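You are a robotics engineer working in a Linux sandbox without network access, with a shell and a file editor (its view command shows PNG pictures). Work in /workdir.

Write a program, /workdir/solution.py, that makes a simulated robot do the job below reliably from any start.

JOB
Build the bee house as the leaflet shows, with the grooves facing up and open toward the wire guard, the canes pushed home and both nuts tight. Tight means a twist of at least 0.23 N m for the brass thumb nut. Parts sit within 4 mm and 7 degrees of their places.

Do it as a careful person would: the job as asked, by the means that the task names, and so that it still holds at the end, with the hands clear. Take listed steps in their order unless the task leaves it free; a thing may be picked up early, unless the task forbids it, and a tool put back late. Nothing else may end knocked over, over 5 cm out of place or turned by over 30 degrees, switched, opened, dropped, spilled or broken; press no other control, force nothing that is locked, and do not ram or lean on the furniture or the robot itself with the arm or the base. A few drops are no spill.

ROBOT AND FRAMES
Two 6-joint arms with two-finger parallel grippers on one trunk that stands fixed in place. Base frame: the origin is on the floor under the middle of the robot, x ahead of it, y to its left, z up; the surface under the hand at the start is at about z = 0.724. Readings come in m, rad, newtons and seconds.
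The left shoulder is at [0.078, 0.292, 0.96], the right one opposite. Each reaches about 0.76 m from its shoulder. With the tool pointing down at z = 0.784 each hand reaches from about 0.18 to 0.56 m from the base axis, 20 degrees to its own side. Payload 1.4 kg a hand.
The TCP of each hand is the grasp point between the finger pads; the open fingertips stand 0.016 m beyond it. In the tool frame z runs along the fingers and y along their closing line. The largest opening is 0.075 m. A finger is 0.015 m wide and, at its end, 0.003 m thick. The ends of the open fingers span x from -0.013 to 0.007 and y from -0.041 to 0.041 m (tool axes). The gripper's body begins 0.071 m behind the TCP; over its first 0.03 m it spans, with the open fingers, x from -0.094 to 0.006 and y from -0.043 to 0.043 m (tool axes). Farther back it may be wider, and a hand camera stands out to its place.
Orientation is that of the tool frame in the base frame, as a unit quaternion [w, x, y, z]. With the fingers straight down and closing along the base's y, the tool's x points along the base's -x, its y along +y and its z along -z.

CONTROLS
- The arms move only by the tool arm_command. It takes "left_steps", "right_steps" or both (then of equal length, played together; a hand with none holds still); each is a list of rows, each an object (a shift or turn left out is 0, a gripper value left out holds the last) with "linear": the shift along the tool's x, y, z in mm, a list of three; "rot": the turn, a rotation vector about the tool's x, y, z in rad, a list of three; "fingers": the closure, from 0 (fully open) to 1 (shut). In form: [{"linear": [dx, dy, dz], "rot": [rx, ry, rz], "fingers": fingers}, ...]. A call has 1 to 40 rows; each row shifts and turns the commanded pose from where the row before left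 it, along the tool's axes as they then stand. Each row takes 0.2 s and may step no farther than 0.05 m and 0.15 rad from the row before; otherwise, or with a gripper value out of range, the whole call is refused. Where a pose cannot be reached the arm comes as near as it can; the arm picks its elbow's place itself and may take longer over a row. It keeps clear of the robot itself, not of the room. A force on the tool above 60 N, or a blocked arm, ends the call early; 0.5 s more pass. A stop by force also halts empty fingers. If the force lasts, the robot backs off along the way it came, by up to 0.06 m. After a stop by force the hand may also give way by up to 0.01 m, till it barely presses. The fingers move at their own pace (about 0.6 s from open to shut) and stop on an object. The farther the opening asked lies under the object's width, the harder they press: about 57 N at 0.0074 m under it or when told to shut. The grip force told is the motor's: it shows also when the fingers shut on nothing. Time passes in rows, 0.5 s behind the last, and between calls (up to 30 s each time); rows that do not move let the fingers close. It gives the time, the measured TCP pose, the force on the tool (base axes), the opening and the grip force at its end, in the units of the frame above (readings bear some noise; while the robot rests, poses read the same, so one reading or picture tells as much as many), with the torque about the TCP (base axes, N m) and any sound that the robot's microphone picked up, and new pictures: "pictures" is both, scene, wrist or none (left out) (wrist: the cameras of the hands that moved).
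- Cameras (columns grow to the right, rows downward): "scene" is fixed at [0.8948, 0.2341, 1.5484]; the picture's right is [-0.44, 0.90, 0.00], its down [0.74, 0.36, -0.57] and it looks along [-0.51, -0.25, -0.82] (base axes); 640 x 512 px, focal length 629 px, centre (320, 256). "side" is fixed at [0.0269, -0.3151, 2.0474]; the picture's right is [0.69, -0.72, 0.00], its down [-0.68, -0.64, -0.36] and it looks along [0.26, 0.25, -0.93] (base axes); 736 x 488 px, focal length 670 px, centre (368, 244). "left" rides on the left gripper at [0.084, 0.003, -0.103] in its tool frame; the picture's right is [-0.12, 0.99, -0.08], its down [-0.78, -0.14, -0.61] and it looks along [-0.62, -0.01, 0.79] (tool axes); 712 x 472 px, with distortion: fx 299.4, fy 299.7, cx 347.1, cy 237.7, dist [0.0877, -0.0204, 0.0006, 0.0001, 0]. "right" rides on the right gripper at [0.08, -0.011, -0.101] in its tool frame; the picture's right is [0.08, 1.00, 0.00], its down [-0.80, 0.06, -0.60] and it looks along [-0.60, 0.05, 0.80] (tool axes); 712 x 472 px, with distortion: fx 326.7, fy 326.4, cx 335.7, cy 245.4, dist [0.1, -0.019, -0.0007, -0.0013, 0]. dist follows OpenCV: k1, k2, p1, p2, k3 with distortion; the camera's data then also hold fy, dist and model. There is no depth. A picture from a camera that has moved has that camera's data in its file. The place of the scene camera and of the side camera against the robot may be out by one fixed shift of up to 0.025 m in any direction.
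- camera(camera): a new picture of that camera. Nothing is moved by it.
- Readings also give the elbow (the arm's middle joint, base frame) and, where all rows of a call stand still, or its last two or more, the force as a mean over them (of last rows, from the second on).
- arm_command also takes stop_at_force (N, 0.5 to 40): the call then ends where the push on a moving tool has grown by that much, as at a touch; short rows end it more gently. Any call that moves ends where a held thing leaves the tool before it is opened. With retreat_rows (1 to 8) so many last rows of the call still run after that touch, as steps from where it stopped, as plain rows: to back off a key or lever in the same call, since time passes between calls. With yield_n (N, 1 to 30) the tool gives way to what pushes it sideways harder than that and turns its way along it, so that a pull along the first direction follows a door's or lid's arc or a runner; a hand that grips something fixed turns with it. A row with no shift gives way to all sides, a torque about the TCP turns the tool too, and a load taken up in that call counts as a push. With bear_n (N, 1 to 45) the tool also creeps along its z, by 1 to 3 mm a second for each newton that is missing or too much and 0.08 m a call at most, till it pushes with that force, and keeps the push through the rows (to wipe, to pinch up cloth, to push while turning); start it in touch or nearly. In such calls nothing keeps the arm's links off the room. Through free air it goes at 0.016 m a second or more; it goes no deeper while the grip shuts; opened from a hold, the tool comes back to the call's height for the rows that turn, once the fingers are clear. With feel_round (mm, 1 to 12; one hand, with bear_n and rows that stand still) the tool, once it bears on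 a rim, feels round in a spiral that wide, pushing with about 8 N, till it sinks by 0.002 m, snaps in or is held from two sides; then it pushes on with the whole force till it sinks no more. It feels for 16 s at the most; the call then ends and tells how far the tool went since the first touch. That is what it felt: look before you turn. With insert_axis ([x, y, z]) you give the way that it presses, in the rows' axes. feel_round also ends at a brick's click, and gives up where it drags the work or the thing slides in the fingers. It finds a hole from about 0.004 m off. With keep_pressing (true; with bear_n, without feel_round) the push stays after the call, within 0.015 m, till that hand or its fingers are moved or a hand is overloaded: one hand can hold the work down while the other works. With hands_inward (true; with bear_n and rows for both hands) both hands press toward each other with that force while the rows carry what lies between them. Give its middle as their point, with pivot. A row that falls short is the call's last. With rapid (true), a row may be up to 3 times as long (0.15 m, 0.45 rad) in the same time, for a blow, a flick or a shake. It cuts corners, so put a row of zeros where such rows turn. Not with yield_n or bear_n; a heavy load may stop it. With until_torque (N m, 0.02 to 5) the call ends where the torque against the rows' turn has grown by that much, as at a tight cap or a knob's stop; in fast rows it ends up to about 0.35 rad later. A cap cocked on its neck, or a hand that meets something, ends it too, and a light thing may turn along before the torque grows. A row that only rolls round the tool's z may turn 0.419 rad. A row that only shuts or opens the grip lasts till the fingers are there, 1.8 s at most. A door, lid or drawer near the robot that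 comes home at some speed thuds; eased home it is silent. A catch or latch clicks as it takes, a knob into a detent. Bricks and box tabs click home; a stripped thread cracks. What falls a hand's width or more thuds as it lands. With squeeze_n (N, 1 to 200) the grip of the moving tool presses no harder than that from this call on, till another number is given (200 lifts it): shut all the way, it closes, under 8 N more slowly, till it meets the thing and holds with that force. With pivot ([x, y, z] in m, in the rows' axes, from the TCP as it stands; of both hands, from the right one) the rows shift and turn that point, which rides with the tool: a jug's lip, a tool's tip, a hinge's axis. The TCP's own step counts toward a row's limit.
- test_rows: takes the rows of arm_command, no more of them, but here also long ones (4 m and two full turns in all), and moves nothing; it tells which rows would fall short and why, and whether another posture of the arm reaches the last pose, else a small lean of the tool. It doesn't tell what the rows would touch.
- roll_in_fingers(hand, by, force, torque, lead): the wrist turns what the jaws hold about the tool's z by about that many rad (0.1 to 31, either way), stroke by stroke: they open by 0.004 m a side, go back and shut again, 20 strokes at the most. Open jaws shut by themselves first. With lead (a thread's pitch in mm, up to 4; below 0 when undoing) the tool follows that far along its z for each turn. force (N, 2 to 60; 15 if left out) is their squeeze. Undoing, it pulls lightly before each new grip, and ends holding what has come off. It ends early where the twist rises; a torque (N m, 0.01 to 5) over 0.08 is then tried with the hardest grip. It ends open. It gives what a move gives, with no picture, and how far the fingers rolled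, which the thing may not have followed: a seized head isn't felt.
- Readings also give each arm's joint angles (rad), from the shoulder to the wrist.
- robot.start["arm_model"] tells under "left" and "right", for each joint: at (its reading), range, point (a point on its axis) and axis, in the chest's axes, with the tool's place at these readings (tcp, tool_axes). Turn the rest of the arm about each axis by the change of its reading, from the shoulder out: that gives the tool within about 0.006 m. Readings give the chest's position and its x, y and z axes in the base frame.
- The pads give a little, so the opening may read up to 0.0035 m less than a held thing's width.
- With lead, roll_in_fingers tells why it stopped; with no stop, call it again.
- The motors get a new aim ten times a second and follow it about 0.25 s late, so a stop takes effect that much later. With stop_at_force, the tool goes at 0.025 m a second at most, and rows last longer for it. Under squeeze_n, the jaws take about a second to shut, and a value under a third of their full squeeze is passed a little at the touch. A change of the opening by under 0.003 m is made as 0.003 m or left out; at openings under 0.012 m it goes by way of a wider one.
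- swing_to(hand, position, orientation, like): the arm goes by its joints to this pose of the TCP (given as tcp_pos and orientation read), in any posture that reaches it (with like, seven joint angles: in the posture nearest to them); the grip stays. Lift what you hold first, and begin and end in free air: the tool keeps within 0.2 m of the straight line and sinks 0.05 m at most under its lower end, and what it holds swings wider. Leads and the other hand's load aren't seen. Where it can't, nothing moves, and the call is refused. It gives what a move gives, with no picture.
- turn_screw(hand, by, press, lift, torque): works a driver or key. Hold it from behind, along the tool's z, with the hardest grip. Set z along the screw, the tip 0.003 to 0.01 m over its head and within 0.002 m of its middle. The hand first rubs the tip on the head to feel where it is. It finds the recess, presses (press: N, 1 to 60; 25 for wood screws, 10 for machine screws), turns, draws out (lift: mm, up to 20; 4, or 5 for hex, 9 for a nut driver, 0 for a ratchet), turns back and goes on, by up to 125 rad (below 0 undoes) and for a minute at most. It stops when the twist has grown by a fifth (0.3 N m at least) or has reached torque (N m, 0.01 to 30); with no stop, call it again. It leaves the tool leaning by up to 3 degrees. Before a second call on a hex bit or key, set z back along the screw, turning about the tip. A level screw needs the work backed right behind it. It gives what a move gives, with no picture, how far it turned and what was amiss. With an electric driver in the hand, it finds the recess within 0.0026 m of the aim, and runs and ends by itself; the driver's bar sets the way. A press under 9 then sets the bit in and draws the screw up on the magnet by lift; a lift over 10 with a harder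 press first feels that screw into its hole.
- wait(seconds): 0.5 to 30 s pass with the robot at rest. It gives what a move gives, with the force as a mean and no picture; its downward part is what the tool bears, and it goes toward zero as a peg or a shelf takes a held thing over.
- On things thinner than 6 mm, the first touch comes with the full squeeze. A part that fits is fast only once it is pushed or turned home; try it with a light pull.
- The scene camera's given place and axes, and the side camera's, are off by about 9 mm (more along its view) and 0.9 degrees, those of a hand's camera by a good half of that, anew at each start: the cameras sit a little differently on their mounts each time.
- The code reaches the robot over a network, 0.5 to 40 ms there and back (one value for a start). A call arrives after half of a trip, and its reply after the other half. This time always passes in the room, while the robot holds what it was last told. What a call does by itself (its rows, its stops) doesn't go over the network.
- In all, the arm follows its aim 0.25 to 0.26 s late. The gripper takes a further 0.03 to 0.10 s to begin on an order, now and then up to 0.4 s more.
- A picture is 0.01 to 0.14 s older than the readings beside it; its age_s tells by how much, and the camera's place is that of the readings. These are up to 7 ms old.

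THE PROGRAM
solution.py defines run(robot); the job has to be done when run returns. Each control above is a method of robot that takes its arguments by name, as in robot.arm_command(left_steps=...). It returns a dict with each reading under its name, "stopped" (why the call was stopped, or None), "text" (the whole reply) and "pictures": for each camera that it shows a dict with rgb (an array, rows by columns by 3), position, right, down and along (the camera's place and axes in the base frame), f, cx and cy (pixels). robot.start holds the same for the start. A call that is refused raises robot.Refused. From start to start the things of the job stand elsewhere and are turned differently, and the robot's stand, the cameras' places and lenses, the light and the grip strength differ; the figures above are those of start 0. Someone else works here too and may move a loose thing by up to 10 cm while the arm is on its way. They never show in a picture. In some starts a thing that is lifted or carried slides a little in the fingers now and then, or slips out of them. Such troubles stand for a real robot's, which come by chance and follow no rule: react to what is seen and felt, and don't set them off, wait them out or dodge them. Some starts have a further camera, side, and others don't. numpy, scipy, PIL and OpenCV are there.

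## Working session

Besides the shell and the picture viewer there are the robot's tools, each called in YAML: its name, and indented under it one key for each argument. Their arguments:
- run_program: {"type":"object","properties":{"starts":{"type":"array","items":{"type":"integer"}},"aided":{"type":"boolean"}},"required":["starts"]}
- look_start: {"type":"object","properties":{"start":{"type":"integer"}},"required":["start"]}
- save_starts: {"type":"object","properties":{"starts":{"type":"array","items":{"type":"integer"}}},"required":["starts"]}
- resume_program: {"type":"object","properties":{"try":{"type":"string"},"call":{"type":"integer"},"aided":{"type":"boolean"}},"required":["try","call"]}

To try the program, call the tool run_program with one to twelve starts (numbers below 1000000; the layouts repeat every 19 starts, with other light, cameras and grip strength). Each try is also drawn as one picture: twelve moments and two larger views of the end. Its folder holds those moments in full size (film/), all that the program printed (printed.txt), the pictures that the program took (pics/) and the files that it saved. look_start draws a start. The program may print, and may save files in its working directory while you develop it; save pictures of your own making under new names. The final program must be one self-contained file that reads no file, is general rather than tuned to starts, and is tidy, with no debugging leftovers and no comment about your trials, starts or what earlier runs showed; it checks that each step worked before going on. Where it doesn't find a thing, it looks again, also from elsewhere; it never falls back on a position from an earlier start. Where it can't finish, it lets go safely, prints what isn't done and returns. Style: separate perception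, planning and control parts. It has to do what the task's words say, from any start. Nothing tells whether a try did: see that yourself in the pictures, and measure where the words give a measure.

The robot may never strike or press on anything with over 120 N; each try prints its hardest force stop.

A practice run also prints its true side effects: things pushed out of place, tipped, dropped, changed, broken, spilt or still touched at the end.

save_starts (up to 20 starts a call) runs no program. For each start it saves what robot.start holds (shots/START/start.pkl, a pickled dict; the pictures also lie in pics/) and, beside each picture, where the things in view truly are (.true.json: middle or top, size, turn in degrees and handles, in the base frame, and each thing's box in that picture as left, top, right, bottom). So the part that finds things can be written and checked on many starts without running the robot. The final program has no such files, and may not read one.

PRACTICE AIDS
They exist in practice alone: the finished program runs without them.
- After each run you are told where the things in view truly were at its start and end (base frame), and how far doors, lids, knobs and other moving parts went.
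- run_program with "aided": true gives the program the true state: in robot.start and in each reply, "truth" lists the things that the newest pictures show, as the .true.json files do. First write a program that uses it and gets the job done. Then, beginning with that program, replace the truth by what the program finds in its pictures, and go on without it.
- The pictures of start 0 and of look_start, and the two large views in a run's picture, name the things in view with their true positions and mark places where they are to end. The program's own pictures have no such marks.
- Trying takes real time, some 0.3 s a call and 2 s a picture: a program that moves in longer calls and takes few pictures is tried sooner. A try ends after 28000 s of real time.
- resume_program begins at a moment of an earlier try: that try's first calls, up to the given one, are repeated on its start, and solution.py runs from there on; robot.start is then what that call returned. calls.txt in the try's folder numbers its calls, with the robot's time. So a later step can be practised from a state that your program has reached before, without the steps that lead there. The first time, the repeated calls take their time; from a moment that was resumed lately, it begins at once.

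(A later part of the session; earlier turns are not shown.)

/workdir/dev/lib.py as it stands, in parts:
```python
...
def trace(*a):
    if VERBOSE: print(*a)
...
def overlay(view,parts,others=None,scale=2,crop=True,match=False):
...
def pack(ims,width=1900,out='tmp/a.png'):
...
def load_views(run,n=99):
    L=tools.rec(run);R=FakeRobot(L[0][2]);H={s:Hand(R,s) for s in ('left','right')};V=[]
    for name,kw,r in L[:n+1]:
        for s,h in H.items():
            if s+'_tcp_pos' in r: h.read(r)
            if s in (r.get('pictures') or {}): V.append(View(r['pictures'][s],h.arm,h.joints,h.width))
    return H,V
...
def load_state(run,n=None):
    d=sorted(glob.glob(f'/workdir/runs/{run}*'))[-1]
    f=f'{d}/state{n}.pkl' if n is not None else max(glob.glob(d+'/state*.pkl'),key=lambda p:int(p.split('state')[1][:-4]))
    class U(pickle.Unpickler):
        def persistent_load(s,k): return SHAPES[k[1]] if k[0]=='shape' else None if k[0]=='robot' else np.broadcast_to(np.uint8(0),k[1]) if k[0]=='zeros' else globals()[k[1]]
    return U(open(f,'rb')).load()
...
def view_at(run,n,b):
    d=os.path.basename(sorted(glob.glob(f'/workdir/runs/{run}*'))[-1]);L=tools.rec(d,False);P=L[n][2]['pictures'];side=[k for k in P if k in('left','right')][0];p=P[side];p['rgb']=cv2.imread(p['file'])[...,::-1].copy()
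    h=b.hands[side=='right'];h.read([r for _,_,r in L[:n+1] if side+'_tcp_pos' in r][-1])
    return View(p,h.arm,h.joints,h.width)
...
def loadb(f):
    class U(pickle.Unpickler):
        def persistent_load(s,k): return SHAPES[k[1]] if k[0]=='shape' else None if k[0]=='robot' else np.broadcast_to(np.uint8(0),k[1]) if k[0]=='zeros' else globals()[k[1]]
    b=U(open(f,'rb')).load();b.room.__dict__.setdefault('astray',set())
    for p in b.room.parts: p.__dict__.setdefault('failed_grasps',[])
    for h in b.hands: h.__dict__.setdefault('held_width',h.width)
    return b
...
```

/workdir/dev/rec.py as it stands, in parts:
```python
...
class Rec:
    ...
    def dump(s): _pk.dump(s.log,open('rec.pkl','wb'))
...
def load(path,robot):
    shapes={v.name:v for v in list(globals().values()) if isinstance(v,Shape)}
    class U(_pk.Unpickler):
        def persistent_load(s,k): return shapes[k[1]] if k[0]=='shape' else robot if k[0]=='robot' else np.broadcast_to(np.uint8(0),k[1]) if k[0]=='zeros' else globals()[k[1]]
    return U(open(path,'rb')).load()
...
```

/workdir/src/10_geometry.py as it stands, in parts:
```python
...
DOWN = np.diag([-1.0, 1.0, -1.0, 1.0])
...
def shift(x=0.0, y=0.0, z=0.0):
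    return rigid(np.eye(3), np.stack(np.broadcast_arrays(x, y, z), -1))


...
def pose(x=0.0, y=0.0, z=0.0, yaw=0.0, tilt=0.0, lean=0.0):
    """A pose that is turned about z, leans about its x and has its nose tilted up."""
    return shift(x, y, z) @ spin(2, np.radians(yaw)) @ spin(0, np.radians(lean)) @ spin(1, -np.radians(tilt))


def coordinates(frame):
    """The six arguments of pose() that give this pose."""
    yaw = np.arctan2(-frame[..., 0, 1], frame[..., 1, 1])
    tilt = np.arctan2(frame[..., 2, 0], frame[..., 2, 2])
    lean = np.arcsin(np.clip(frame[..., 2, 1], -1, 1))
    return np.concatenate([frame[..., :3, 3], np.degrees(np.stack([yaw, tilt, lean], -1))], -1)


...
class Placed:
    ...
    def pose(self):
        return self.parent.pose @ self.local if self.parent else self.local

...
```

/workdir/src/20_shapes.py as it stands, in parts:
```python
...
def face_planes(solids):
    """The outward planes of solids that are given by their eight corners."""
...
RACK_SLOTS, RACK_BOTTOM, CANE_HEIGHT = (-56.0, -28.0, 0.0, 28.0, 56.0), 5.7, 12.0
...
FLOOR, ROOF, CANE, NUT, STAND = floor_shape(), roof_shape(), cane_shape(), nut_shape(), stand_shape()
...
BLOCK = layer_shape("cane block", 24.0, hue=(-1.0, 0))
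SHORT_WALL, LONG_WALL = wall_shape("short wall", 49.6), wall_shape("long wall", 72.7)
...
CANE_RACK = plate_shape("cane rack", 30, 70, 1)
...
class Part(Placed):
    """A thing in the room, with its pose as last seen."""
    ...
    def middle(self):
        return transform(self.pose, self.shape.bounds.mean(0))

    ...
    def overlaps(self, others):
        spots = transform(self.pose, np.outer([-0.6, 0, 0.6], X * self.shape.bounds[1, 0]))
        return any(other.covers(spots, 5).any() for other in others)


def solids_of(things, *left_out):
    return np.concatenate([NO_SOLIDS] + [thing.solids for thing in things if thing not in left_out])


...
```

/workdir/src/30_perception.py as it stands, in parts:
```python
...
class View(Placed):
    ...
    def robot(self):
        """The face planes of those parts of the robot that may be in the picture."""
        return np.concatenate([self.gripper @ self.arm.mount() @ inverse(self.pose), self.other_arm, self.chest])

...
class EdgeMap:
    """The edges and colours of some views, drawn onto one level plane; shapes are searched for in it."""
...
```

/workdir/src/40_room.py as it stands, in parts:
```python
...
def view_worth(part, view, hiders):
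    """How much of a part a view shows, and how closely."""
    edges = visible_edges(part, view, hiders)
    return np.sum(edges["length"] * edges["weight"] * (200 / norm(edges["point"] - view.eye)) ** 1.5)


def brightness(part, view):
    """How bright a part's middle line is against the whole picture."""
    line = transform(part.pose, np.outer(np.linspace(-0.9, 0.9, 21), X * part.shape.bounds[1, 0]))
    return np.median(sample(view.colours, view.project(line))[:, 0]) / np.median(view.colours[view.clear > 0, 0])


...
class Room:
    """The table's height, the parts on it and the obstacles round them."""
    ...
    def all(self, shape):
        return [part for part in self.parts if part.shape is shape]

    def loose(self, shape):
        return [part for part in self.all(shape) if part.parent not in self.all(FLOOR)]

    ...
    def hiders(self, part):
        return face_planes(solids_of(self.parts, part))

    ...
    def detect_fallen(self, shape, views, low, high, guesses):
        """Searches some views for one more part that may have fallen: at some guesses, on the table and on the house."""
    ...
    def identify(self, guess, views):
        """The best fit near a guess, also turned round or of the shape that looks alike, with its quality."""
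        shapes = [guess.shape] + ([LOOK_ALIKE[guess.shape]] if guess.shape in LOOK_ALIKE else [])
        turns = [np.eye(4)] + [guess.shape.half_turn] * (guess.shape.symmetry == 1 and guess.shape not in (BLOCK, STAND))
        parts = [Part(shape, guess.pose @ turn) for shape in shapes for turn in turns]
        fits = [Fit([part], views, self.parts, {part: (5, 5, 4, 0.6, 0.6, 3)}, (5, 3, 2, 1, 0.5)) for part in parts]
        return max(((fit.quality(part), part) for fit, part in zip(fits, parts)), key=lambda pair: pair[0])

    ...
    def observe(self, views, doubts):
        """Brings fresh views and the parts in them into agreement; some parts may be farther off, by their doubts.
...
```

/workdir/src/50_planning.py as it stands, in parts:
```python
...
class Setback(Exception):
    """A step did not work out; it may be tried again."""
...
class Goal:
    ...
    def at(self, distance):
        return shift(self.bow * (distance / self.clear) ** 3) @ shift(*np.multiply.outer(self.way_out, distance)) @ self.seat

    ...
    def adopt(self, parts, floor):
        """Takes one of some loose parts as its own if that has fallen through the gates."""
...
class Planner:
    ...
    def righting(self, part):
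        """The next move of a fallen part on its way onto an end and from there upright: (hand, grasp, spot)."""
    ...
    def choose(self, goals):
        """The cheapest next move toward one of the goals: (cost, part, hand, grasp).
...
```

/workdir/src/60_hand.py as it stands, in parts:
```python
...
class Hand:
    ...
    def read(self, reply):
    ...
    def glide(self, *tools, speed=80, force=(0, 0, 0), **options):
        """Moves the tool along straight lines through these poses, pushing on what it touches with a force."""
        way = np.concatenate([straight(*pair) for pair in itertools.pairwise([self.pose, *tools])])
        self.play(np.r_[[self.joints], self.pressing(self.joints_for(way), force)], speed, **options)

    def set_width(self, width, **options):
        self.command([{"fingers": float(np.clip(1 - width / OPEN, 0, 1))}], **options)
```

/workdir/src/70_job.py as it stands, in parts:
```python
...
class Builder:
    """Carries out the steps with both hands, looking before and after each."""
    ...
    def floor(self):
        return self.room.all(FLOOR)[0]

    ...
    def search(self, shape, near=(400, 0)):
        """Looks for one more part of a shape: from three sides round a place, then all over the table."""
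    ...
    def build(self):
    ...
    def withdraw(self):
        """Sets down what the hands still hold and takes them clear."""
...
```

```bash
cd /workdir && cat > dev/e18.py <<'E'
def main(robot):
    import os
    S=[{('pale tray',1):'gate',('dark tray',2):'gate',('cane block',1):'gate',('cane',1):'gate',('short wall',1):'gate',('roof',1):'gate',('nut',1):0},
       {('pale tray',1):0,('dark tray',2):0,('pale tray',4):0,('cane block',1):0,('roof',1):0},
       {('cane',1):0,('cane',3):0,('cane',5):25,('nut',1):0,('nut',3):25},
       {('short wall',1):0,('short wall',3):0,('long wall',1):0,('wire guard',1):0},
       {('roof',1):0,('nut',1):25,('nut',3):0},
       {('dark tray',3):25,('cane block',2):25,('roof',1):25},
       {('cane block',1):0,('cane',2):0,('long wall',1):0,('roof',1):25},
       {('dark tray',1):25,('pale tray',2):25}]
    key=round(robot.start['left_tcp_pos'][0],4),round(robot.start['right_tcp_pos'][1],4)
    import pickle,glob
    k=[int(f.split('/')[-2]) for f in glob.glob('/workdir/shots/1[789]?/start.pkl') for s in [pickle.load(open(f,'rb'))] if abs(s['left_tcp_pos'][0]-key[0])+abs(s['right_tcp_pos'][1]-key[1])<6e-4]
    plan=S[(k[0]-173)%len(S)];trace('SCENARIO',k,plan);count={}
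    fit,gate=Builder.fit,Builder.pass_gate
    def drop(self,hand):
        trace('DROP',hand.held.shape.name,self.event)
        hand.set_width(hand.width+9);hand.glide(shift(z=45)@hand.pose);hand.set_width(0);raise Setback('dropped')
    def f(self,hand,goal):
        n=goal.shape.name;count[n]=count.get(n,0)+1;self.event=plan.get((n,count[n]));fit(self,hand,goal)
    def g(self,hand,goal,at,eyes):
        if self.event not in (None,'gate'):
            if self.event: hand.glide(shift(-8,-hand.arm.sign*self.event,5)@hand.pose)
            drop(self,hand)
        gate(self,hand,goal,at,eyes)
        if self.event: drop(self,hand)
    Builder.fit,Builder.pass_gate=f,g;Builder.PATIENCE=3
    b=Builder(robot)
    try: b.build();print('built')
    except Exception as e: print('Stopped',e);trace("Traceback", _tb.format_exc(-3))
    b.withdraw()
E
./mk e18; sed -i "s/for p in b.room.parts: p.__dict__.setdefault('failed_grasps',\[\])/for p in b.room.parts: p.__dict__.setdefault('failed_grasps',[]);p.__dict__.setdefault('cramped',False)/" dev/rec.py dev/lib.py
cat > tmp/t1.py <<'E'
exec(open('dev/lib.py').read())
VERBOSE=True
b=loadb(glob.glob('runs/067_start166*')[0]+'/state358.pkl');P=b.planner
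part=[p for p in b.room.all(NUT) if p.face][0]
t=time.time();h,g,s=P.righting(part);print(h.side,coordinates(part.pose@g@DOWN),coordinates(s),time.time()-t)
b=loadb(glob.glob('runs/067_start169*')[0]+'/state272.pkl');P=b.planner
b.room.loose(SHORT_WALL)[0].cramped=True
print(P.choose([g for g in b.steps if g][0])[0])
b=loadb(glob.glob('runs/067_start165*')[0]+'/state15.pkl');R=b.room
part=[h.held for h in b.hands if h.held][0];near=part.middle[:2];R.parts.remove(part);V=[]
VERBOSE=False
for n in (16,17): v=view_at('067_start165',n,b);R.observe([v],{});V.append(v)
VERBOSE=True
goal=b.steps[0][0];t=time.time()
f=R.detect_fallen(part.shape,V,near-140,near+140,[b.floor.pose@goal.at(d) for d in np.arange(0,goal.gates[0],8)]);print(time.time()-t)
goal.adopt(f,b.floor);print(goal.part,goal.part and goal.gap)
E
./py tmp/t1.py | cut -c1-170
```

```text
2535 solution.py
righting nut 1 9.184353219959537 False
left [ 269.38  332.34  734.17 -118.81  -14.18   -1.54] [ 393.6   283.26  726.56 -122.51  -90.      0.  ] 1.0107421875
10.681099132614616
   candidate 0.7996477047517206 370.25767202464726 74.81195618573781 [460.07 -11.88 747.71  -4.44  -0.07   0.74]
   candidate 0.8169201639069554 369.58436612417626 81.05641254931734 [459.84 -11.76 747.59  -4.43   0.02   0.87]
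   candidate 0.8194873129128835 370.95073949784876 84.11384353753479 [459.76 -11.7  747.53  -4.42   0.1    0.9 ]
   candidate 0.7383608171618258 373.2712834540186 54.87430242431037 [459.49 -11.64 747.54 175.57  -0.12  -0.94]
   candidate 0.8220190846656761 369.7508562997539 85.99429886259543 [459.7  -11.66 747.5   -4.4    0.13   0.91]
   candidate 0.8209306535749162 369.326762558803 85.49683486772568 [459.69 -11.65 747.51  -4.4    0.14   0.92]
   candidate 0.7401043157063156 371.54693665140996 56.17051810763354 [459.45 -11.62 747.53 175.59  -0.11  -0.91]
   candidate 0.7414029510720223 371.52920911983614 56.11654209874055 [459.45 -11.61 747.54 175.59  -0.11  -0.95]
   candidate 0.7457337967494465 102.76854325361928 11.621046775828091 [ 459.63  -11.82  763.36   -4.27 -179.96    1.72]
   candidate 0.6704646598125834 121.10915513748488 18.608579921345132 [ 459.54  -11.84  763.5   175.58 -179.99    0.09]
detect fallen pale tray 85.99429886259543 [459.7  -11.66 747.5   -4.4    0.13   0.91] 721.2925585982881
8.62537145614624
<__main__.Part object at 0x7fe9cd6d4750> 0.43297629810664195
```

save_starts:
  starts: [173,174,175,176,177,178,179,180]

```text
shots/173: start.pkl, pics/000_scene.true.json, pics/000_right.true.json, pics/000_left.true.json, pics/000_side.true.json
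shots/174: start.pkl, pics/000_scene.true.json, pics/000_right.true.json, pics/000_left.true.json, pics/000_side.true.json
shots/175: start.pkl, pics/000_scene.true.json, pics/000_right.true.json, pics/000_left.true.json, pics/000_side.true.json
shots/176: start.pkl, pics/000_scene.true.json, pics/000_right.true.json, pics/000_left.true.json, pics/000_side.true.json
shots/177: start.pkl, pics/000_scene.true.json, pics/000_right.true.json, pics/000_left.true.json, pics/000_side.true.json
shots/178: start.pkl, pics/000_scene.true.json, pics/000_right.true.json, pics/000_left.true.json, pics/000_side.true.json
shots/179: start.pkl, pics/000_scene.true.json, pics/000_right.true.json, pics/000_left.true.json, pics/000_side.true.json
shots/180: start.pkl, pics/000_scene.true.json, pics/000_right.true.json, pics/000_left.true.json, pics/000_side.true.json
```

run_program:
  starts: [173,174,175,176,177,178,179,180]

```text
start 173: the program ran to its end; ended at 1117 s after 315 calls; force stops 0; side effects: none; picture: runs/069_start173/film.png
truly, at the start (base frame, m): bee house floor middle [0.516, 0.009, 0.782], turned -80.0 degrees; pale nest tray middle [0.346, -0.227, 0.727], turned 95.0 degrees; pale nest tray middle [0.349, -0.127, 0.727], turned -167.0 degrees; pale nest tray middle [0.318, 0.066, 0.727], turned 104.0 degrees; dark nest tray middle [0.336, 0.239, 0.727], turned -116.0 degrees; dark nest tray middle [0.381, -0.301, 0.727], turned 96.0 degrees; dark nest tray middle [0.311, 0.346, 0.727], turned 106.0 degrees; cane block middle [0.37, 0.149, 0.731], turned -93.0 degrees; cane block middle [0.321, -0.027, 0.731], turned -101.0 degrees; bamboo cane middle [0.49, 0.431, 0.731], turned -85.0 degrees; bamboo cane middle [0.493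, 0.401, 0.731], turned -85.0 degrees; bamboo cane middle [0.496, 0.367, 0.731], turned -85.0 degrees; bamboo cane middle [0.499, 0.335, 0.731], turned -85.0 degrees; short wall middle [0.537, -0.116, 0.77], turned 5.0 degrees; long wall middle [0.539, -0.144, 0.77], turned 5.0 degrees; short wall middle [0.542, -0.172, 0.77], turned 5.0 degrees
truly, at the end (base frame, m): bee house floor middle [0.431, -0.015, 0.782], turned -90.0 degrees; pale nest tray middle [0.434, 0.019, 0.785], turned -90.0 degrees; pale nest tray middle [0.434, 0.019, 0.753], turned -91.0 degrees; pale nest tray middle [0.434, 0.02, 0.769], turned -90.0 degrees; dark nest tray middle [0.434, -0.049, 0.753], turned -90.0 degrees; dark nest tray middle [0.434, -0.049, 0.769], turned -90.0 degrees; dark nest tray middle [0.435, -0.049, 0.785], turned -89.0 degrees; cane block middle [0.311, 0.092, 0.741], turned 35.0 degrees; cane block middle [0.435, -0.05, 0.805], turned -91.0 degrees; bamboo cane middle [0.429, -0.038, 0.804], turned -90.0 degrees; bamboo cane middle [0.438, 0.006, 0.799], turned -91.0 degrees; bamboo cane middle [0.272, 0.048, 0.753], turned 131.0 degrees; bamboo cane middle [0.429, -0.062, 0.804], turned -91.0 degrees; short wall middle [0.537, -0.116, 0.77], turned 5.0 degrees; long wall middle [0.539, -0.144, 0.77], turned 5.0 degrees; short wall middle [0.542, -0.172, 0.77], turned 5.0 degrees
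Stopped the cane is out of reach
real 1596 in calls 1234 calls 316

start 174: the program ran to its end; ended at 854 s after 223 calls; force stops 0; side effects: none; picture: runs/069_start174/film.png
truly, at the start (base frame, m): bee house floor middle [0.468, -0.051, 0.788], turned -102.0 degrees; pale nest tray middle [0.29, 0.017, 0.733], turned -105.0 degrees; pale nest tray middle [0.263, -0.381, 0.733], turned 35.0 degrees; pale nest tray middle [0.272, 0.133, 0.733], turned -127.0 degrees; dark nest tray middle [0.322, 0.234, 0.733], turned 146.0 degrees; dark nest tray middle [0.273, -0.195, 0.733], turned 106.0 degrees; dark nest tray middle [0.247, -0.282, 0.733], turned -106.0 degrees; cane block middle [0.282, 0.388, 0.737], turned -102.0 degrees; cane block middle [0.241, -0.082, 0.737], turned 21.0 degrees; bamboo cane middle [0.475, 0.379, 0.737], turned -91.0 degrees; bamboo cane middle [0.474, 0.349, 0.737], turned -91.0 degrees; bamboo cane middle [0.473, 0.315, 0.737], turned -91.0 degrees; bamboo cane middle [0.461, 0.268, 0.737], turned -92.0 degrees; short wall middle [0.457, -0.17, 0.776], turned -1.0 degrees; long wall middle [0.455, -0.254, 0.776], turned -1.0 degrees; short wall middle [0.455, -0.226, 0.776], turned -1.0 degrees
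truly, at the end (base frame, m): bee house floor middle [0.468, -0.052, 0.788], turned -101.0 degrees; pale nest tray middle [0.478, -0.018, 0.775], turned -102.0 degrees; pale nest tray middle [0.476, -0.018, 0.844], turned -102.0 degrees; pale nest tray middle [0.477, -0.019, 0.759], turned -102.0 degrees; dark nest tray middle [0.465, -0.086, 0.759], turned -100.0 degrees; dark nest tray middle [0.464, -0.086, 0.791], turned -102.0 degrees; dark nest tray middle [0.463, -0.086, 0.775], turned -102.0 degrees; cane block middle [0.282, 0.388, 0.737], turned -102.0 degrees; cane block middle [0.241, -0.082, 0.737], turned 21.0 degrees; bamboo cane middle [0.475, 0.379, 0.737], turned -91.0 degrees; bamboo cane middle [0.474, 0.349, 0.737], turned -91.0 degrees; bamboo cane middle [0.473, 0.315, 0.737], turned -91.0 degrees; bamboo cane middle [0.461, 0.268, 0.737], turned -92.0 degrees; short wall middle [0.457, -0.17, 0.776], turned -1.0 degrees; long wall middle [0.455, -0.254, 0.776], turned -1.0 degrees; short wall middle [0.455, -0.226, 0.776], turned -1.0 degrees
Stopped no pale tray is to be seen
real 1097 in calls 668 calls 224

start 175: the program ran to its end; ended at 1038 s after 282 calls; force stops 0; side effects: bee cane on the floor; picture: runs/069_start175/film.png
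truly, at the start (base frame, m): bee house floor middle [0.515, -0.153, 0.785], turned 69.0 degrees; pale nest tray middle [0.278, -0.396, 0.73], turned 12.0 degrees; pale nest tray middle [0.332, -0.164, 0.73], turned 64.0 degrees; pale nest tray middle [0.407, 0.264, 0.73], turned 124.0 degrees; dark nest tray middle [0.342, -0.08, 0.73], turned 90.0 degrees; dark nest tray middle [0.225, -0.514, 0.73], turned 1.0 degrees; dark nest tray middle [0.311, -0.271, 0.73], turned -76.0 degrees; cane block middle [0.384, 0.022, 0.734], turned 79.0 degrees; cane block middle [0.384, 0.117, 0.734], turned 78.0 degrees; bamboo cane middle [0.614, 0.233, 0.734], turned -103.0 degrees; bamboo cane middle [0.588, 0.208, 0.734], turned -103.0 degrees; bamboo cane middle [0.6, 0.171, 0.734], turned -103.0 degrees; bamboo cane middle [0.597, 0.139, 0.734], turned -104.0 degrees; short wall middle [0.484, -0.301, 0.773], turned -13.0 degrees; long wall middle [0.465, -0.382, 0.773], turned -13.0 degrees; short wall middle [0.471, -0.355, 0.773], turned -13.0 degrees
truly, at the end (base frame, m): bee house floor middle [0.401, -0.114, 0.785], turned -100.0 degrees; pale nest tray middle [0.409, -0.081, 0.756], turned -100.0 degrees; pale nest tray middle [0.41, -0.08, 0.772], turned -99.0 degrees; pale nest tray middle [0.41, -0.08, 0.788], turned -100.0 degrees; dark nest tray middle [0.399, -0.148, 0.772], turned -99.0 degrees; dark nest tray middle [0.398, -0.149, 0.756], turned -99.0 degrees; dark nest tray middle [0.399, -0.148, 0.788], turned -99.0 degrees; cane block middle [0.411, -0.08, 0.808], turned -98.0 degrees; cane block middle [0.399, -0.148, 0.808], turned -98.0 degrees; bamboo cane middle [0.403, -0.092, 0.808], turned -98.0 degrees; bamboo cane middle [0.254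, 0.173, 0.009], turned -106.0 degrees; bamboo cane middle [0.395, -0.135, 0.808], turned -97.0 degrees; bamboo cane middle [0.391, -0.16, 0.808], turned -98.0 degrees; short wall middle [0.484, -0.301, 0.773], turned -13.0 degrees; long wall middle [0.465, -0.382, 0.773], turned -13.0 degrees; short wall middle [0.471, -0.355, 0.773], turned -13.0 degrees
Stopped no cane is to be seen
real 1540 in calls 1216 calls 283

start 176: the program ran to its end; ended at 1110 s after 314 calls; force stops 0; side effects: none; picture: runs/069_start176/film.png
truly, at the start (base frame, m): bee house floor middle [0.431, -0.012, 0.778], turned 13.0 degrees; pale nest tray middle [0.282, -0.048, 0.723], turned 114.0 degrees; pale nest tray middle [0.241, -0.338, 0.723], turned 0.0 degrees; pale nest tray middle [0.225, 0.132, 0.723], turned -87.0 degrees; dark nest tray middle [0.229, 0.346, 0.723], turned -41.0 degrees; dark nest tray middle [0.261, -0.166, 0.723], turned 89.0 degrees; dark nest tray middle [0.384, -0.275, 0.723], turned -83.0 degrees; cane block middle [0.265, 0.062, 0.727], turned -95.0 degrees; cane block middle [0.228, 0.206, 0.727], turned -71.0 degrees; bamboo cane middle [0.414, 0.436, 0.727], turned -86.0 degrees; bamboo cane middle [0.416, 0.406, 0.727], turned -86.0 degrees; bamboo cane middle [0.425, 0.372, 0.727], turned -86.0 degrees; bamboo cane middle [0.421, 0.34, 0.727], turned -86.0 degrees; short wall middle [0.449, -0.112, 0.766], turned 4.0 degrees; long wall middle [0.451, -0.14, 0.766], turned 4.0 degrees; short wall middle [0.453, -0.168, 0.766], turned 4.0 degrees
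truly, at the end (base frame, m): bee house floor middle [0.364, -0.013, 0.778], turned -88.0 degrees; pale nest tray middle [0.366, 0.022, 0.765], turned -88.0 degrees; pale nest tray middle [0.367, 0.021, 0.749], turned -87.0 degrees; pale nest tray middle [0.366, 0.022, 0.781], turned -88.0 degrees; dark nest tray middle [0.368, -0.048, 0.781], turned -88.0 degrees; dark nest tray middle [0.368, -0.048, 0.749], turned -88.0 degrees; dark nest tray middle [0.369, -0.048, 0.765], turned -88.0 degrees; cane block middle [0.369, -0.047, 0.801], turned -87.0 degrees; cane block middle [0.367, 0.022, 0.801], turned -88.0 degrees; bamboo cane middle [0.362, 0.009, 0.8], turned -88.0 degrees; bamboo cane middle [0.363, -0.036, 0.8], turned -87.0 degrees; bamboo cane middle [0.364, -0.06, 0.8], turned -87.0 degrees; bamboo cane middle [0.36, 0.034, 0.801], turned -88.0 degrees; short wall middle [0.371, -0.112, 0.77], turned 2.0 degrees; long wall middle [0.452, -0.144, 0.766], turned 4.0 degrees; short wall middle [0.453, -0.168, 0.766], turned 4.0 degrees
Stopped no short wall is to be seen
real 1581 in calls 1233 calls 315

start 177: the program ran to its end; ended at 2055 s after 662 calls; force stops 0; side effects: none; picture: runs/069_start177/film.png
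truly, at the start (base frame, m): bee house floor middle [0.522, 0.023, 0.778], turned -71.0 degrees; pale nest tray middle [0.371, -0.38, 0.723], turned 68.0 degrees; pale nest tray middle [0.334, -0.137, 0.723], turned -100.0 degrees; pale nest tray middle [0.373, -0.062, 0.723], turned -86.0 degrees; dark nest tray middle [0.356, 0.044, 0.723], turned 24.0 degrees; dark nest tray middle [0.33, 0.343, 0.723], turned 105.0 degrees; dark nest tray middle [0.359, -0.26, 0.723], turned -91.0 degrees; cane block middle [0.325, 0.183, 0.727], turned 106.0 degrees; cane block middle [0.632, 0.351, 0.727], turned -178.0 degrees; bamboo cane middle [0.466, 0.451, 0.727], turned -82.0 degrees; bamboo cane middle [0.47, 0.421, 0.727], turned -82.0 degrees; bamboo cane middle [0.475, 0.387, 0.727], turned -82.0 degrees; bamboo cane middle [0.49, 0.358, 0.727], turned -82.0 degrees; short wall middle [0.54, -0.093, 0.766], turned 8.0 degrees; long wall middle [0.552, -0.177, 0.766], turned -172.0 degrees; short wall middle [0.548, -0.149, 0.766], turned 8.0 degrees
truly, at the end (base frame, m): bee house floor middle [0.373, -0.005, 0.778], turned -87.0 degrees; pale nest tray middle [0.375, 0.03, 0.781], turned -88.0 degrees; pale nest tray middle [0.376, 0.03, 0.749], turned -88.0 degrees; pale nest tray middle [0.376, 0.03, 0.765], turned -87.0 degrees; dark nest tray middle [0.379, -0.039, 0.749], turned -87.0 degrees; dark nest tray middle [0.379, -0.038, 0.781], turned -87.0 degrees; dark nest tray middle [0.379, -0.038, 0.765], turned -87.0 degrees; cane block middle [0.375, 0.031, 0.801], turned -87.0 degrees; cane block middle [0.379, -0.038, 0.801], turned -87.0 degrees; bamboo cane middle [0.372, -0.027, 0.801], turned -87.0 degrees; bamboo cane middle [0.368, 0.042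, 0.801], turned -87.0 degrees; bamboo cane middle [0.369, 0.018, 0.801], turned -87.0 degrees; bamboo cane middle [0.373, -0.051, 0.801], turned -87.0 degrees; short wall middle [0.374, 0.064, 0.772], turned 3.0 degrees; long wall middle [0.435, -0.002, 0.772], turned -87.0 degrees; short wall middle [0.38, -0.073, 0.772], turned 3.0 degrees
built
real 3752 in calls 3276 calls 663

start 178: the program ran to its end; ended at 837 s after 149 calls; force stops 0; side effects: none; picture: runs/069_start178/film.png
truly, at the start (base frame, m): bee house floor middle [0.452, 0.001, 0.784], turned -86.0 degrees; pale nest tray middle [0.266, 0.355, 0.729], turned 53.0 degrees; pale nest tray middle [0.293, 0.076, 0.729], turned -110.0 degrees; pale nest tray middle [0.26, 0.168, 0.729], turned -61.0 degrees; dark nest tray middle [0.257, 0.255, 0.729], turned -87.0 degrees; dark nest tray middle [0.282, -0.344, 0.729], turned 157.0 degrees; dark nest tray middle [0.279, -0.109, 0.729], turned -61.0 degrees; cane block middle [0.283, -0.224, 0.733], turned 92.0 degrees; cane block middle [0.283, -0.026, 0.733], turned 120.0 degrees; bamboo cane middle [0.42, 0.433, 0.733], turned -84.0 degrees; bamboo cane middle [0.423, 0.403, 0.733], turned -84.0 degrees; bamboo cane middle [0.426, 0.37, 0.733], turned -84.0 degrees; bamboo cane middle [0.429, 0.338, 0.733], turned -84.0 degrees; short wall middle [0.471, -0.114, 0.772], turned 6.0 degrees; long wall middle [0.474, -0.141, 0.772], turned 6.0 degrees; short wall middle [0.477, -0.169, 0.772], turned 6.0 degrees
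truly, at the end (base frame, m): bee house floor middle [0.452, 0.001, 0.784], turned -86.0 degrees; pale nest tray middle [0.453, 0.035, 0.771], turned -86.0 degrees; pale nest tray middle [0.453, 0.035, 0.755], turned -86.0 degrees; pale nest tray middle [0.26, 0.168, 0.729], turned -61.0 degrees; dark nest tray middle [0.448, -0.086, 0.755], turned -84.0 degrees; dark nest tray middle [0.458, -0.033, 0.755], turned -86.0 degrees; dark nest tray middle [0.458, -0.033, 0.771], turned -86.0 degrees; cane block middle [0.283, -0.224, 0.733], turned 92.0 degrees; cane block middle [0.283, -0.026, 0.733], turned 120.0 degrees; bamboo cane middle [0.42, 0.433, 0.733], turned -84.0 degrees; bamboo cane middle [0.423, 0.403, 0.733], turned -84.0 degrees; bamboo cane middle [0.426, 0.37, 0.733], turned -84.0 degrees; bamboo cane middle [0.429, 0.338, 0.733], turned -84.0 degrees; short wall middle [0.472, -0.118, 0.772], turned 6.0 degrees; long wall middle [0.474, -0.141, 0.772], turned 6.0 degrees; short wall middle [0.477, -0.169, 0.772], turned 6.0 degrees
Stopped no dark tray is to be seen
real 1180 in calls 590 calls 150

start 179: the program ran to its end; ended at 1583 s after 573 calls; force stops 0; side effects: none; picture: runs/069_start179/film.png
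truly, at the start (base frame, m): bee house floor middle [0.52, -0.135, 0.79], turned -90.0 degrees; pale nest tray middle [0.402, 0.123, 0.735], turned 85.0 degrees; pale nest tray middle [0.294, -0.341, 0.735], turned 90.0 degrees; pale nest tray middle [0.247, -0.445, 0.735], turned 137.0 degrees; dark nest tray middle [0.31, -0.068, 0.735], turned -178.0 degrees; dark nest tray middle [0.402, -0.052, 0.735], turned -175.0 degrees; dark nest tray middle [0.303, -0.245, 0.735], turned 94.0 degrees; cane block middle [0.343, 0.048, 0.739], turned -96.0 degrees; cane block middle [0.479, 0.25, 0.739], turned 140.0 degrees; bamboo cane middle [0.603, 0.284, 0.739], turned -100.0 degrees; bamboo cane middle [0.599, 0.253, 0.739], turned -100.0 degrees; bamboo cane middle [0.591, 0.221, 0.739], turned -100.0 degrees; bamboo cane middle [0.586, 0.189, 0.739], turned -100.0 degrees; short wall middle [0.502, -0.256, 0.778], turned -10.0 degrees; long wall middle [0.497, -0.284, 0.778], turned -10.0 degrees; short wall middle [0.493, -0.312, 0.778], turned -10.0 degrees
truly, at the end (base frame, m): bee house floor middle [0.361, -0.022, 0.79], turned -89.0 degrees; pale nest tray middle [0.364, 0.013, 0.793], turned -89.0 degrees; pale nest tray middle [0.364, 0.013, 0.777], turned -88.0 degrees; pale nest tray middle [0.363, 0.013, 0.761], turned -88.0 degrees; dark nest tray middle [0.365, -0.056, 0.761], turned -89.0 degrees; dark nest tray middle [0.365, -0.056, 0.793], turned -88.0 degrees; dark nest tray middle [0.365, -0.057, 0.777], turned -89.0 degrees; cane block middle [0.365, -0.056, 0.813], turned -89.0 degrees; cane block middle [0.363, 0.013, 0.813], turned -88.0 degrees; bamboo cane middle [0.358, 0.001, 0.812], turned -89.0 degrees; bamboo cane middle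 [0.359, -0.069, 0.813], turned -89.0 degrees; bamboo cane middle [0.359, -0.044, 0.812], turned 92.0 degrees; bamboo cane middle [0.357, 0.026, 0.813], turned -88.0 degrees; short wall middle [0.365, -0.021, 0.784], turned 1.0 degrees; long wall middle [0.423, -0.02, 0.784], turned 91.0 degrees; short wall middle [0.363, 0.047, 0.784], turned 1.0 degrees
built
real 3057 in calls 2758 calls 574

start 180: the program ran to its end; ended at 818 s after 137 calls; force stops 0; side effects: none; picture: runs/069_start180/film.png
truly, at the start (base frame, m): bee house floor middle [0.424, -0.13, 0.78], turned -97.0 degrees; pale nest tray middle [0.259, -0.292, 0.725], turned -96.0 degrees; pale nest tray middle [0.265, 0.044, 0.725], turned -95.0 degrees; pale nest tray middle [0.247, -0.161, 0.725], turned 101.0 degrees; dark nest tray middle [0.256, 0.113, 0.725], turned -94.0 degrees; dark nest tray middle [0.232, -0.502, 0.725], turned 18.0 degrees; dark nest tray middle [0.249, -0.032, 0.725], turned 73.0 degrees; cane block middle [0.279, -0.387, 0.729], turned 160.0 degrees; cane block middle [0.242, 0.201, 0.729], turned -96.0 degrees; bamboo cane middle [0.471, 0.281, 0.729], turned -94.0 degrees; bamboo cane middle [0.468, 0.249, 0.729], turned -94.0 degrees; bamboo cane middle [0.466, 0.216, 0.729], turned -94.0 degrees; bamboo cane middle [0.464, 0.184, 0.729], turned -94.0 degrees; short wall middle [0.43, -0.268, 0.768], turned -4.0 degrees; long wall middle [0.428, -0.296, 0.768], turned -4.0 degrees; short wall middle [0.426, -0.324, 0.768], turned -4.0 degrees
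truly, at the end (base frame, m): bee house floor middle [0.424, -0.13, 0.78], turned -97.0 degrees; pale nest tray middle [0.259, -0.292, 0.725], turned -96.0 degrees; pale nest tray middle [0.431, -0.096, 0.751], turned -97.0 degrees; pale nest tray middle [0.431, -0.025, 0.739], turned 83.0 degrees; dark nest tray middle [0.423, -0.164, 0.751], turned -97.0 degrees; dark nest tray middle [0.232, -0.502, 0.725], turned 18.0 degrees; dark nest tray middle [0.423, -0.165, 0.767], turned -97.0 degrees; cane block middle [0.279, -0.387, 0.729], turned 160.0 degrees; cane block middle [0.242, 0.201, 0.729], turned -96.0 degrees; bamboo cane middle [0.471, 0.281, 0.729], turned -94.0 degrees; bamboo cane middle [0.468, 0.249, 0.729], turned -94.0 degrees; bamboo cane middle [0.466, 0.216, 0.729], turned -94.0 degrees; bamboo cane middle [0.464, 0.184, 0.729], turned -94.0 degrees; short wall middle [0.43, -0.268, 0.768], turned -4.0 degrees; long wall middle [0.428, -0.296, 0.768], turned -4.0 degrees; short wall middle [0.426, -0.324, 0.768], turned -4.0 degrees
Stopped no pale tray is to be seen
real 1139 in calls 572 calls 138
```

```bash
cd /workdir && for s in 173 174 175 176 177 178 179 180; do echo == $s; ./tr 069_start$s | grep "DROP\|SETBACK\|detect fallen\|righting" | grep -v "SETBACK dropped" | uniq | cut -c1-100 | head -24; done
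```

```text
== 173
23 DROP pale tray gate
28 detect fallen pale tray 86.05 [504.4 42.2 748.5 9.4 -0.22 -0.17] 722.61
78 DROP dark tray gate
83 detect fallen dark tray 148.50 [515.7 -25.2 770.0 9.5 -4.9 1.4] 722.61
121 SETBACK the right hand was held up
123 detect fallen dark tray 109.63 [292.9 67.1 723.0 102.9 -0.42 0.82] 722.61
143 DROP cane block gate
148 detect fallen cane block 60.16 [503.9 42.4 796.6 -169.1 -0.04 0.85] 722.61
179 DROP cane gate
184 detect fallen cane 33.57 [336.6 30.5 801.1 0.16 10.0 0.51] 722.61
194 SETBACK the cane is turned otherwise than planned
218 SETBACK the cane has not stayed in its place
245 detect fallen cane 35.57 [333.1 74.5 729.9 44.2 0.53 -4.1] 722.61
245 SETBACK the cane has not stayed in its place
271 SETBACK the left hand was held up
273 detect fallen cane 17.81 [337.3 72.0 729.5 41.8 -0.98 2.5] 722.61
279 SETBACK the grasp of the cane failed
313 SETBACK the cane has not stayed in its place
313 SETBACK the cane is out of reach
== 174
40 detect fallen pale tray 115.69 [307.4 110.0 735.3 -114.4 -3.3 9.2] 728.93
40 SETBACK the pale tray has been moved
46 DROP pale tray 0
52 detect fallen pale tray 67.26 [442.3 -29.8 779.2 172.7 179.8 25.0] 728.93
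52 righting pale tray 5 25.68 True
60 righting pale tray 2 0.42 True
72 detect fallen pale tray 118.33 [332.6 105.7 738.6 -82.5 3.7 16.7] 728.93
72 SETBACK the pale tray has been moved
119 DROP dark tray 0
124 detect fallen dark tray 41.08 [429.1 -46.6 794.9 167.0 179.3 -21.0] 728.93
124 righting dark tray 5 7.38 True
133 righting dark tray 2 0.35 True
179 SETBACK the grasp of the pale tray failed
184 SETBACK the grasp of the pale tray failed
198 DROP pale tray 0
221 SETBACK no pale tray is to be seen
== 175
143 DROP cane 0
180 DROP cane 0
185 detect fallen cane 26.19 [291.4 -48.3 730.9 172.1 -0.44 0.37] 724.65
206 DROP cane 25
211 detect fallen cane 41.47 [280.0 -94.9 731.0 169.4 0.13 -1.9] 724.65
242 SETBACK no cane is to be seen
260 SETBACK no cane is to be seen
264 SETBACK the cane is out of reach
280 SETBACK no cane is to be seen
== 176
227 DROP short wall 0
232 detect fallen short wall 55.06 [368.7 -11.0 735.7 2.3 -8.0 0.27] 716.85
248 DROP short wall 0
270 SETBACK no short wall is to be seen
291 SETBACK no short wall is to be seen
312 SETBACK no short wall is to be seen
== 177
27 SETBACK no cane is to be seen
46 SETBACK no cane is to be seen
65 SETBACK no cane is to be seen
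158 detect fallen pale tray 78.05 [386.2 -53.3 715.5 -68.2 -0.25 0.06] 715.38
158 SETBACK the pale tray has been moved
312 SETBACK the grasp of the cane failed
317 SETBACK the grasp of the cane failed
408 DROP roof 0
413 detect fallen roof 50.92 [377.7 4.8 819.4 4.0 -0.19 0.74] 715.38
441 DROP nut 25
447 detect fallen nut 39.58 [395.0 65.1 829.9 -0.55 -0.32 0.26] 715.38
474 DROP nut 0
479 detect fallen nut 21.44 [410.0 -30.4 835.6 3.4 2.4 0.16] 715.38
== 178
90 DROP dark tray 25
109 SETBACK no dark tray is to be seen
127 SETBACK no dark tray is to be seen
147 SETBACK no dark tray is to be seen
== 179
134 DROP cane block 0
139 detect fallen cane block 79.84 [526.7 -172.0 840.3 -2.3 13.6 -6.7] 726.86
208 DROP cane 0
213 detect fallen cane 30.78 [302.6 -42.2 746.6 172.6 -15.7 -1.5] 726.86
318 DROP long wall 0
323 detect fallen long wall 41.47 [426.2 -25.6 749.0 96.2 2.1 18.9] 726.86
332 SETBACK the long wall is turned otherwise than planned
336 SETBACK the long wall is turned otherwise than planned
364 DROP roof 25
369 detect fallen roof 158.06 [319.3 -49.7 829.8 -1.7 -0.24 0.28] 726.86
== 180
14 DROP dark tray 25
19 detect fallen dark tray 207.38 [408.5 -189.3 746.1 -6.5 0.17 2.2] 720.54
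75 DROP pale tray 25
95 SETBACK no pale tray is to be seen
115 SETBACK no pale tray is to be seen
135 SETBACK no pale tray is to be seen
```

```bash
cd /workdir && ./tr 069_start177 | grep "detect cane\|candidate" | head -75 | grep -v "\[\]" | cut -c1-130 | head -20; ./tr 069_start177 | grep -v "worth\|trim" | awk '$1>=305 && $1<=323' | cut -c1-150; cat > tmp/d177.py <<'E'
exec(open('dev/lib.py').read())
b=load_state('069_start177',8);R=b.room
for p in R.all(CANE)+R.all(BLOCK): print(p.shape.name,coordinates(p.pose))
VERBOSE=False
V=[]
for n in range(9,28):
    try: v=view_at('069_start177',n,b)
    except: continue
    w=sum(view_worth(p,v,R.hiders(p)) for p in R.all(CANE));V.append((w,n,v))
V.sort(key=lambda a:-a[0]);print([(round(w),n) for w,n,v in V[:4]])
for _,_,v in V[:2]: R.observe([v],{})
pack([overlay(v,R.all(CANE),scale=1.3,crop=False) for _,_,v in V[:2]])
E
./py tmp/d177.py
```

```text
8 detect cane block 2 [0.84 0.83]
8 detect cane 3 [0.74 0.73 0.72]
11    candidate 0.82 114.38 -25.67 [341.7 -111.4 737.0 170.1 1.2 -4.5]
11    candidate 0.82 113.83 -19.86 [341.9 -111.4 737.2 170.0 2.2 6.1]
21    candidate 0.69 78.18 -21.77 [332.3 -152.2 748.0 167.5 -8.0 0.54]
40    candidate 0.68 73.11 -20.50 [322.0 -151.2 749.8 167.2 -9.3 -0.66]
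40    candidate 0.70 76.64 -21.73 [335.0 -153.1 749.4 167.4 -8.4 0.54]
50    candidate 0.71 77.87 -4.59 [334.0 159.5 739.3 19.6 -4.4 5.2]
59    candidate 0.71 78.99 -20.42 [335.4 -153.3 749.5 167.4 -8.1 0.55]
69    candidate 0.67 58.88 -8.65 [333.6 161.2 736.3 15.5 2.9 -0.26]
78    candidate 0.71 76.99 -20.69 [334.9 -152.9 749.0 167.5 -8.1 0.55]
78    candidate 0.68 73.05 -20.25 [322.2 -150.9 749.0 167.1 -8.8 0.48]
78    candidate 0.68 41.58 -36.27 [366.8 -263.9 732.8 -0.41 -1.4 6.5]
305     look r [-0.52 -1.2 0.28] *flor:0.87/295 *cane:0.74/48 cack:0.86/120 cack:0.85/86 roof:0.70/210
305    placed 0.74 [-40.4 0.09 0.46 0.59 -0.48 0.01]
306     look r [-0.81 -0.28 0.29] *flor:0.87/261 cack:0.82/145 cack:0.87/82 roof:0.66/142 daay:0.56/23
306    pushed [-0.83 0.48 -2.0] [-3.4 -0.80 1.3]
307     look r [0.20 -1.2 0.00] *flor:0.86/259 *cane:0.49/25 cack:0.83/142 cack:0.84/109 roof:0.64/142
307    placed 0.49 [0.82 0.38 0.33 -0.33 -0.13 0.00]
307 PLAN cane left 1.28 [491.6 367.3 9.5] [-43.6 -0.00 10.0]
308     look l [-0.01 -0.26 -0.72] *cane:0.72/82 roof:0.79/332 nuut:0.66/69
309    at grip [0.30 0.45 1.1]
310    width 18.50
312 SETBACK the grasp of the cane failed
312 PLAN cane left 4.09 [491.9 368.1 9.3] [-39.7 -0.00 -15.0]
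313     look l [0.70 -0.83 -0.62] *cane:0.79/78 roof:0.86/319 nuut:0.72/67
314    at grip [1.00 -0.41 0.95]
315    width 18.70
317 SETBACK the grasp of the cane failed
317 PLAN cane left 6.19 [491.1 368.0 9.3] [-11.6 -0.00 10.0]
318     look l [-0.37 -0.52 -0.54] *cane:0.75/83 roof:0.78/310 nuut:0.68/70
319    at grip [1.4 0.33 -0.08]
320    width 10.50
323     look l [0.51 1.0 0.19] *cane:0.68/52 *flor:0.82/198 roof:0.75/230 cack:0.76/68 loll:0.69/75
323    hover [-1.1 -0.13 0.65 -0.28 -0.42 -0.17] grasp [-11.3 0.35 9.9 0.10 10.4 0.09]
cane [491.07 367.18 727.07   9.23   0.06   0.  ]
cane [469.45 429.28 727.72   9.16   0.05   0.  ]
cane [474.81 395.98 727.68   9.13   0.03   0.  ]
cane block [ 328.07  188.94  715.44 -162.91   -0.06    0.07]
cane block [633.1  361.75 715.02 -87.59  -0.02   0.19]
[(360, 24), (289, 27), (271, 20), (255, 18)]
```

View /workdir/tmp/a.png

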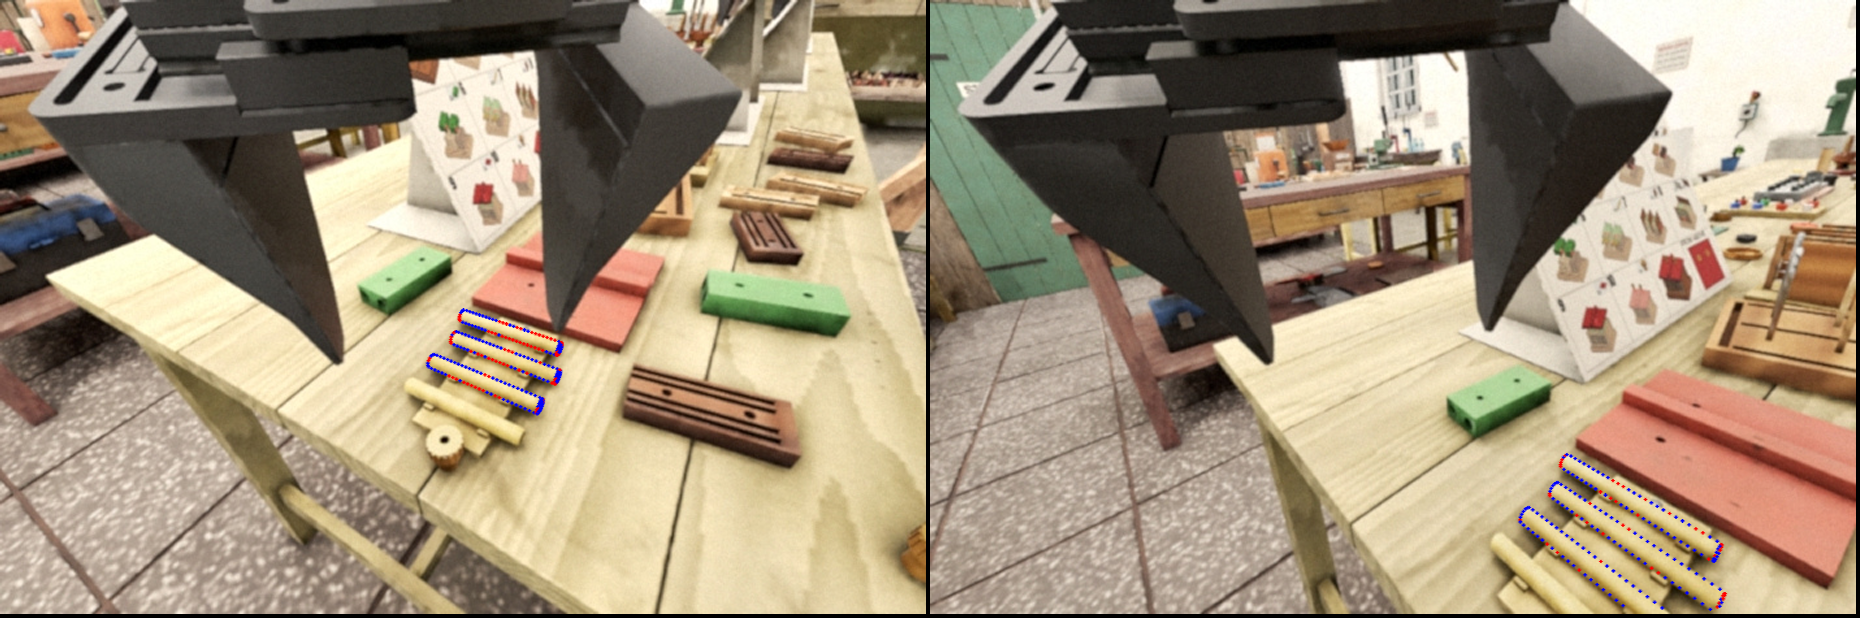

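```bash
cd /workdir; sed -n '/^def cane_shape/,/^def roof/p' src/20_shapes.py | head -40; grep -n "CANE_RACK" src/20_shapes.py; sed -n '/^def cane_rack/,/^def /p' src/20_shapes.py; cat > tmp/d177.py <<'E'
exec(open('dev/lib.py').read())
H,V=load_views(os.path.basename(glob.glob('runs/069_start177*')[0]),8)
R=Room(V)
pickle.dump(([v.pose for v in V],R.table,[(p.shape.name,p.pose) for p in R.parts]),open('tmp/r177.pkl','wb'))
R.parts=[p for p in R.parts if p.shape not in (CANE,CANE_RACK,NUT)]
hiders=face_planes(solids_of(R.parts));height=R.table+CANE_HEIGHT-2
for x,y,yaw,sc in EdgeMap(V,height+CANE.level,R.LOW,R.HIGH).search(CANE)[:70]:
    g=Part(CANE,pose(x,y,height,yaw))
    if g.overlaps(R.parts): continue
    best=sorted(V,key=lambda view:-view_worth(g,view,hiders))[:5]
    q,p=R.identify(g,best);print(np.array([x,y,yaw,sc,q,brightness(p,best[0])]),coordinates(p.pose)[:4])
E
./py tmp/d177.py | head -30
```

```text
def cane_shape():
    shape = Shape("cane", 0.0, symmetry=2, hue=(-1.0, 0.9))
    shape.bar((-49, 0, 0), (49, 0, 0), 6.0)
    for end in (-1, 1):
        shape.ring((end * 49.5, 0, 0), 5.9, end * X, hole=False, weight=0.7)
        shape.ring((end * 50, 0, 0), 4.0, end * X)
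    return shape


def roof_shape():
234:CANE_RACK = plate_shape("cane rack", 30, 70, 1)
[472.5  395.5   10.72   0.77   0.72   1.2 ] [474.72 395.43 728.04   9.15]
[492.   367.    10.72   0.76   0.75   1.23] [490.78 366.79 727.51   9.25]
[406.5  259.   100.07   0.76   0.36   0.4 ] [405.97 258.97 726.7   99.05]
[408.   248.5  100.07   0.75   0.35   0.94] [407.67 248.65 726.55  98.93]
[412.5  218.5  100.07   0.75   0.15   0.95] [412.44 217.58 725.89  98.92]
[409.5  238.   100.07   0.75   0.23   0.95] [409.03 238.92 727.    98.89]
[411.   230.5  100.07   0.74   0.35   0.42] [410.8  229.96 726.13  98.99]
[474.   430.    10.72   0.72   0.72   1.24] [469.3  428.66 728.15   9.11]
[628.5   95.5  100.07   0.7    0.45   0.81] [633.63  95.74 717.74  99.66]
[627.   103.   100.07   0.7    0.47   0.81] [632.4  102.92 717.76  99.58]
[625.5  110.5  100.07   0.7    0.43   0.82] [630.97 111.48 717.73  99.38]
[ 472.5  -440.    100.07    0.7     0.47    0.92] [ 477.68 -443.61  716.2    98.97]
[ 460.5  -443.    100.07    0.7     0.46    0.9 ] [ 458.79 -442.21  728.39   98.67]
[ 457.5  -429.5   100.07    0.7     0.48    0.9 ] [ 457.93 -428.86  725.77   98.76]
[613.5  185.5  100.07   0.69   0.51   0.84] [618.85 185.88 717.83  99.31]
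[612.   193.   100.07   0.69   0.52   0.85] [617.63 193.86 717.77  99.45]
[624.   121.   100.07   0.69   0.46   0.82] [629.33 120.91 717.82  99.31]
[ 454.5  -413.    100.07    0.69    0.5     0.9 ] [ 459.01 -414.22  718.15   99.04]
[610.5  203.5  100.07   0.69   0.51   0.85] [615.8  206.22 717.49  99.42]
[622.5  128.5  100.07   0.69   0.46   0.82] [628.1  128.54 717.84  99.17]
[618.   154.   100.07   0.69   0.49   0.83] [623.89 154.51 717.9   99.  ]
[ 453.   -402.5   100.07    0.68    0.46    0.91] [ 453.78 -402.45  725.74   99.19]
[ 469.5  -423.5   100.07    0.68    0.5     0.9 ] [ 475.88 -431.98  716.15   99.06]
[616.5  166.   100.07   0.68   0.49   0.83] [621.89 166.92 717.89  99.2 ]
[ 468.   -416.    100.07    0.68    0.46    0.89] [ 473.93 -418.81  715.83   99.26]
[ 462.   -453.5   100.07    0.68    0.46    0.9 ] [ 460.01 -451.99  728.84   98.67]
[ 451.5  -395.    100.07    0.68    0.45    0.91] [ 452.65 -395.66  725.82   99.18]
[ 466.5  -407.    100.07    0.67    0.46    0.89] [ 472.53 -410.65  715.95   99.34]
[468.   460.    10.72   0.67   0.71   1.25] [464.6  458.58 728.05   9.12]
[ 450.   -386.    100.07    0.67    0.45    0.92] [ 451.   -386.05  725.97   99.19]
```

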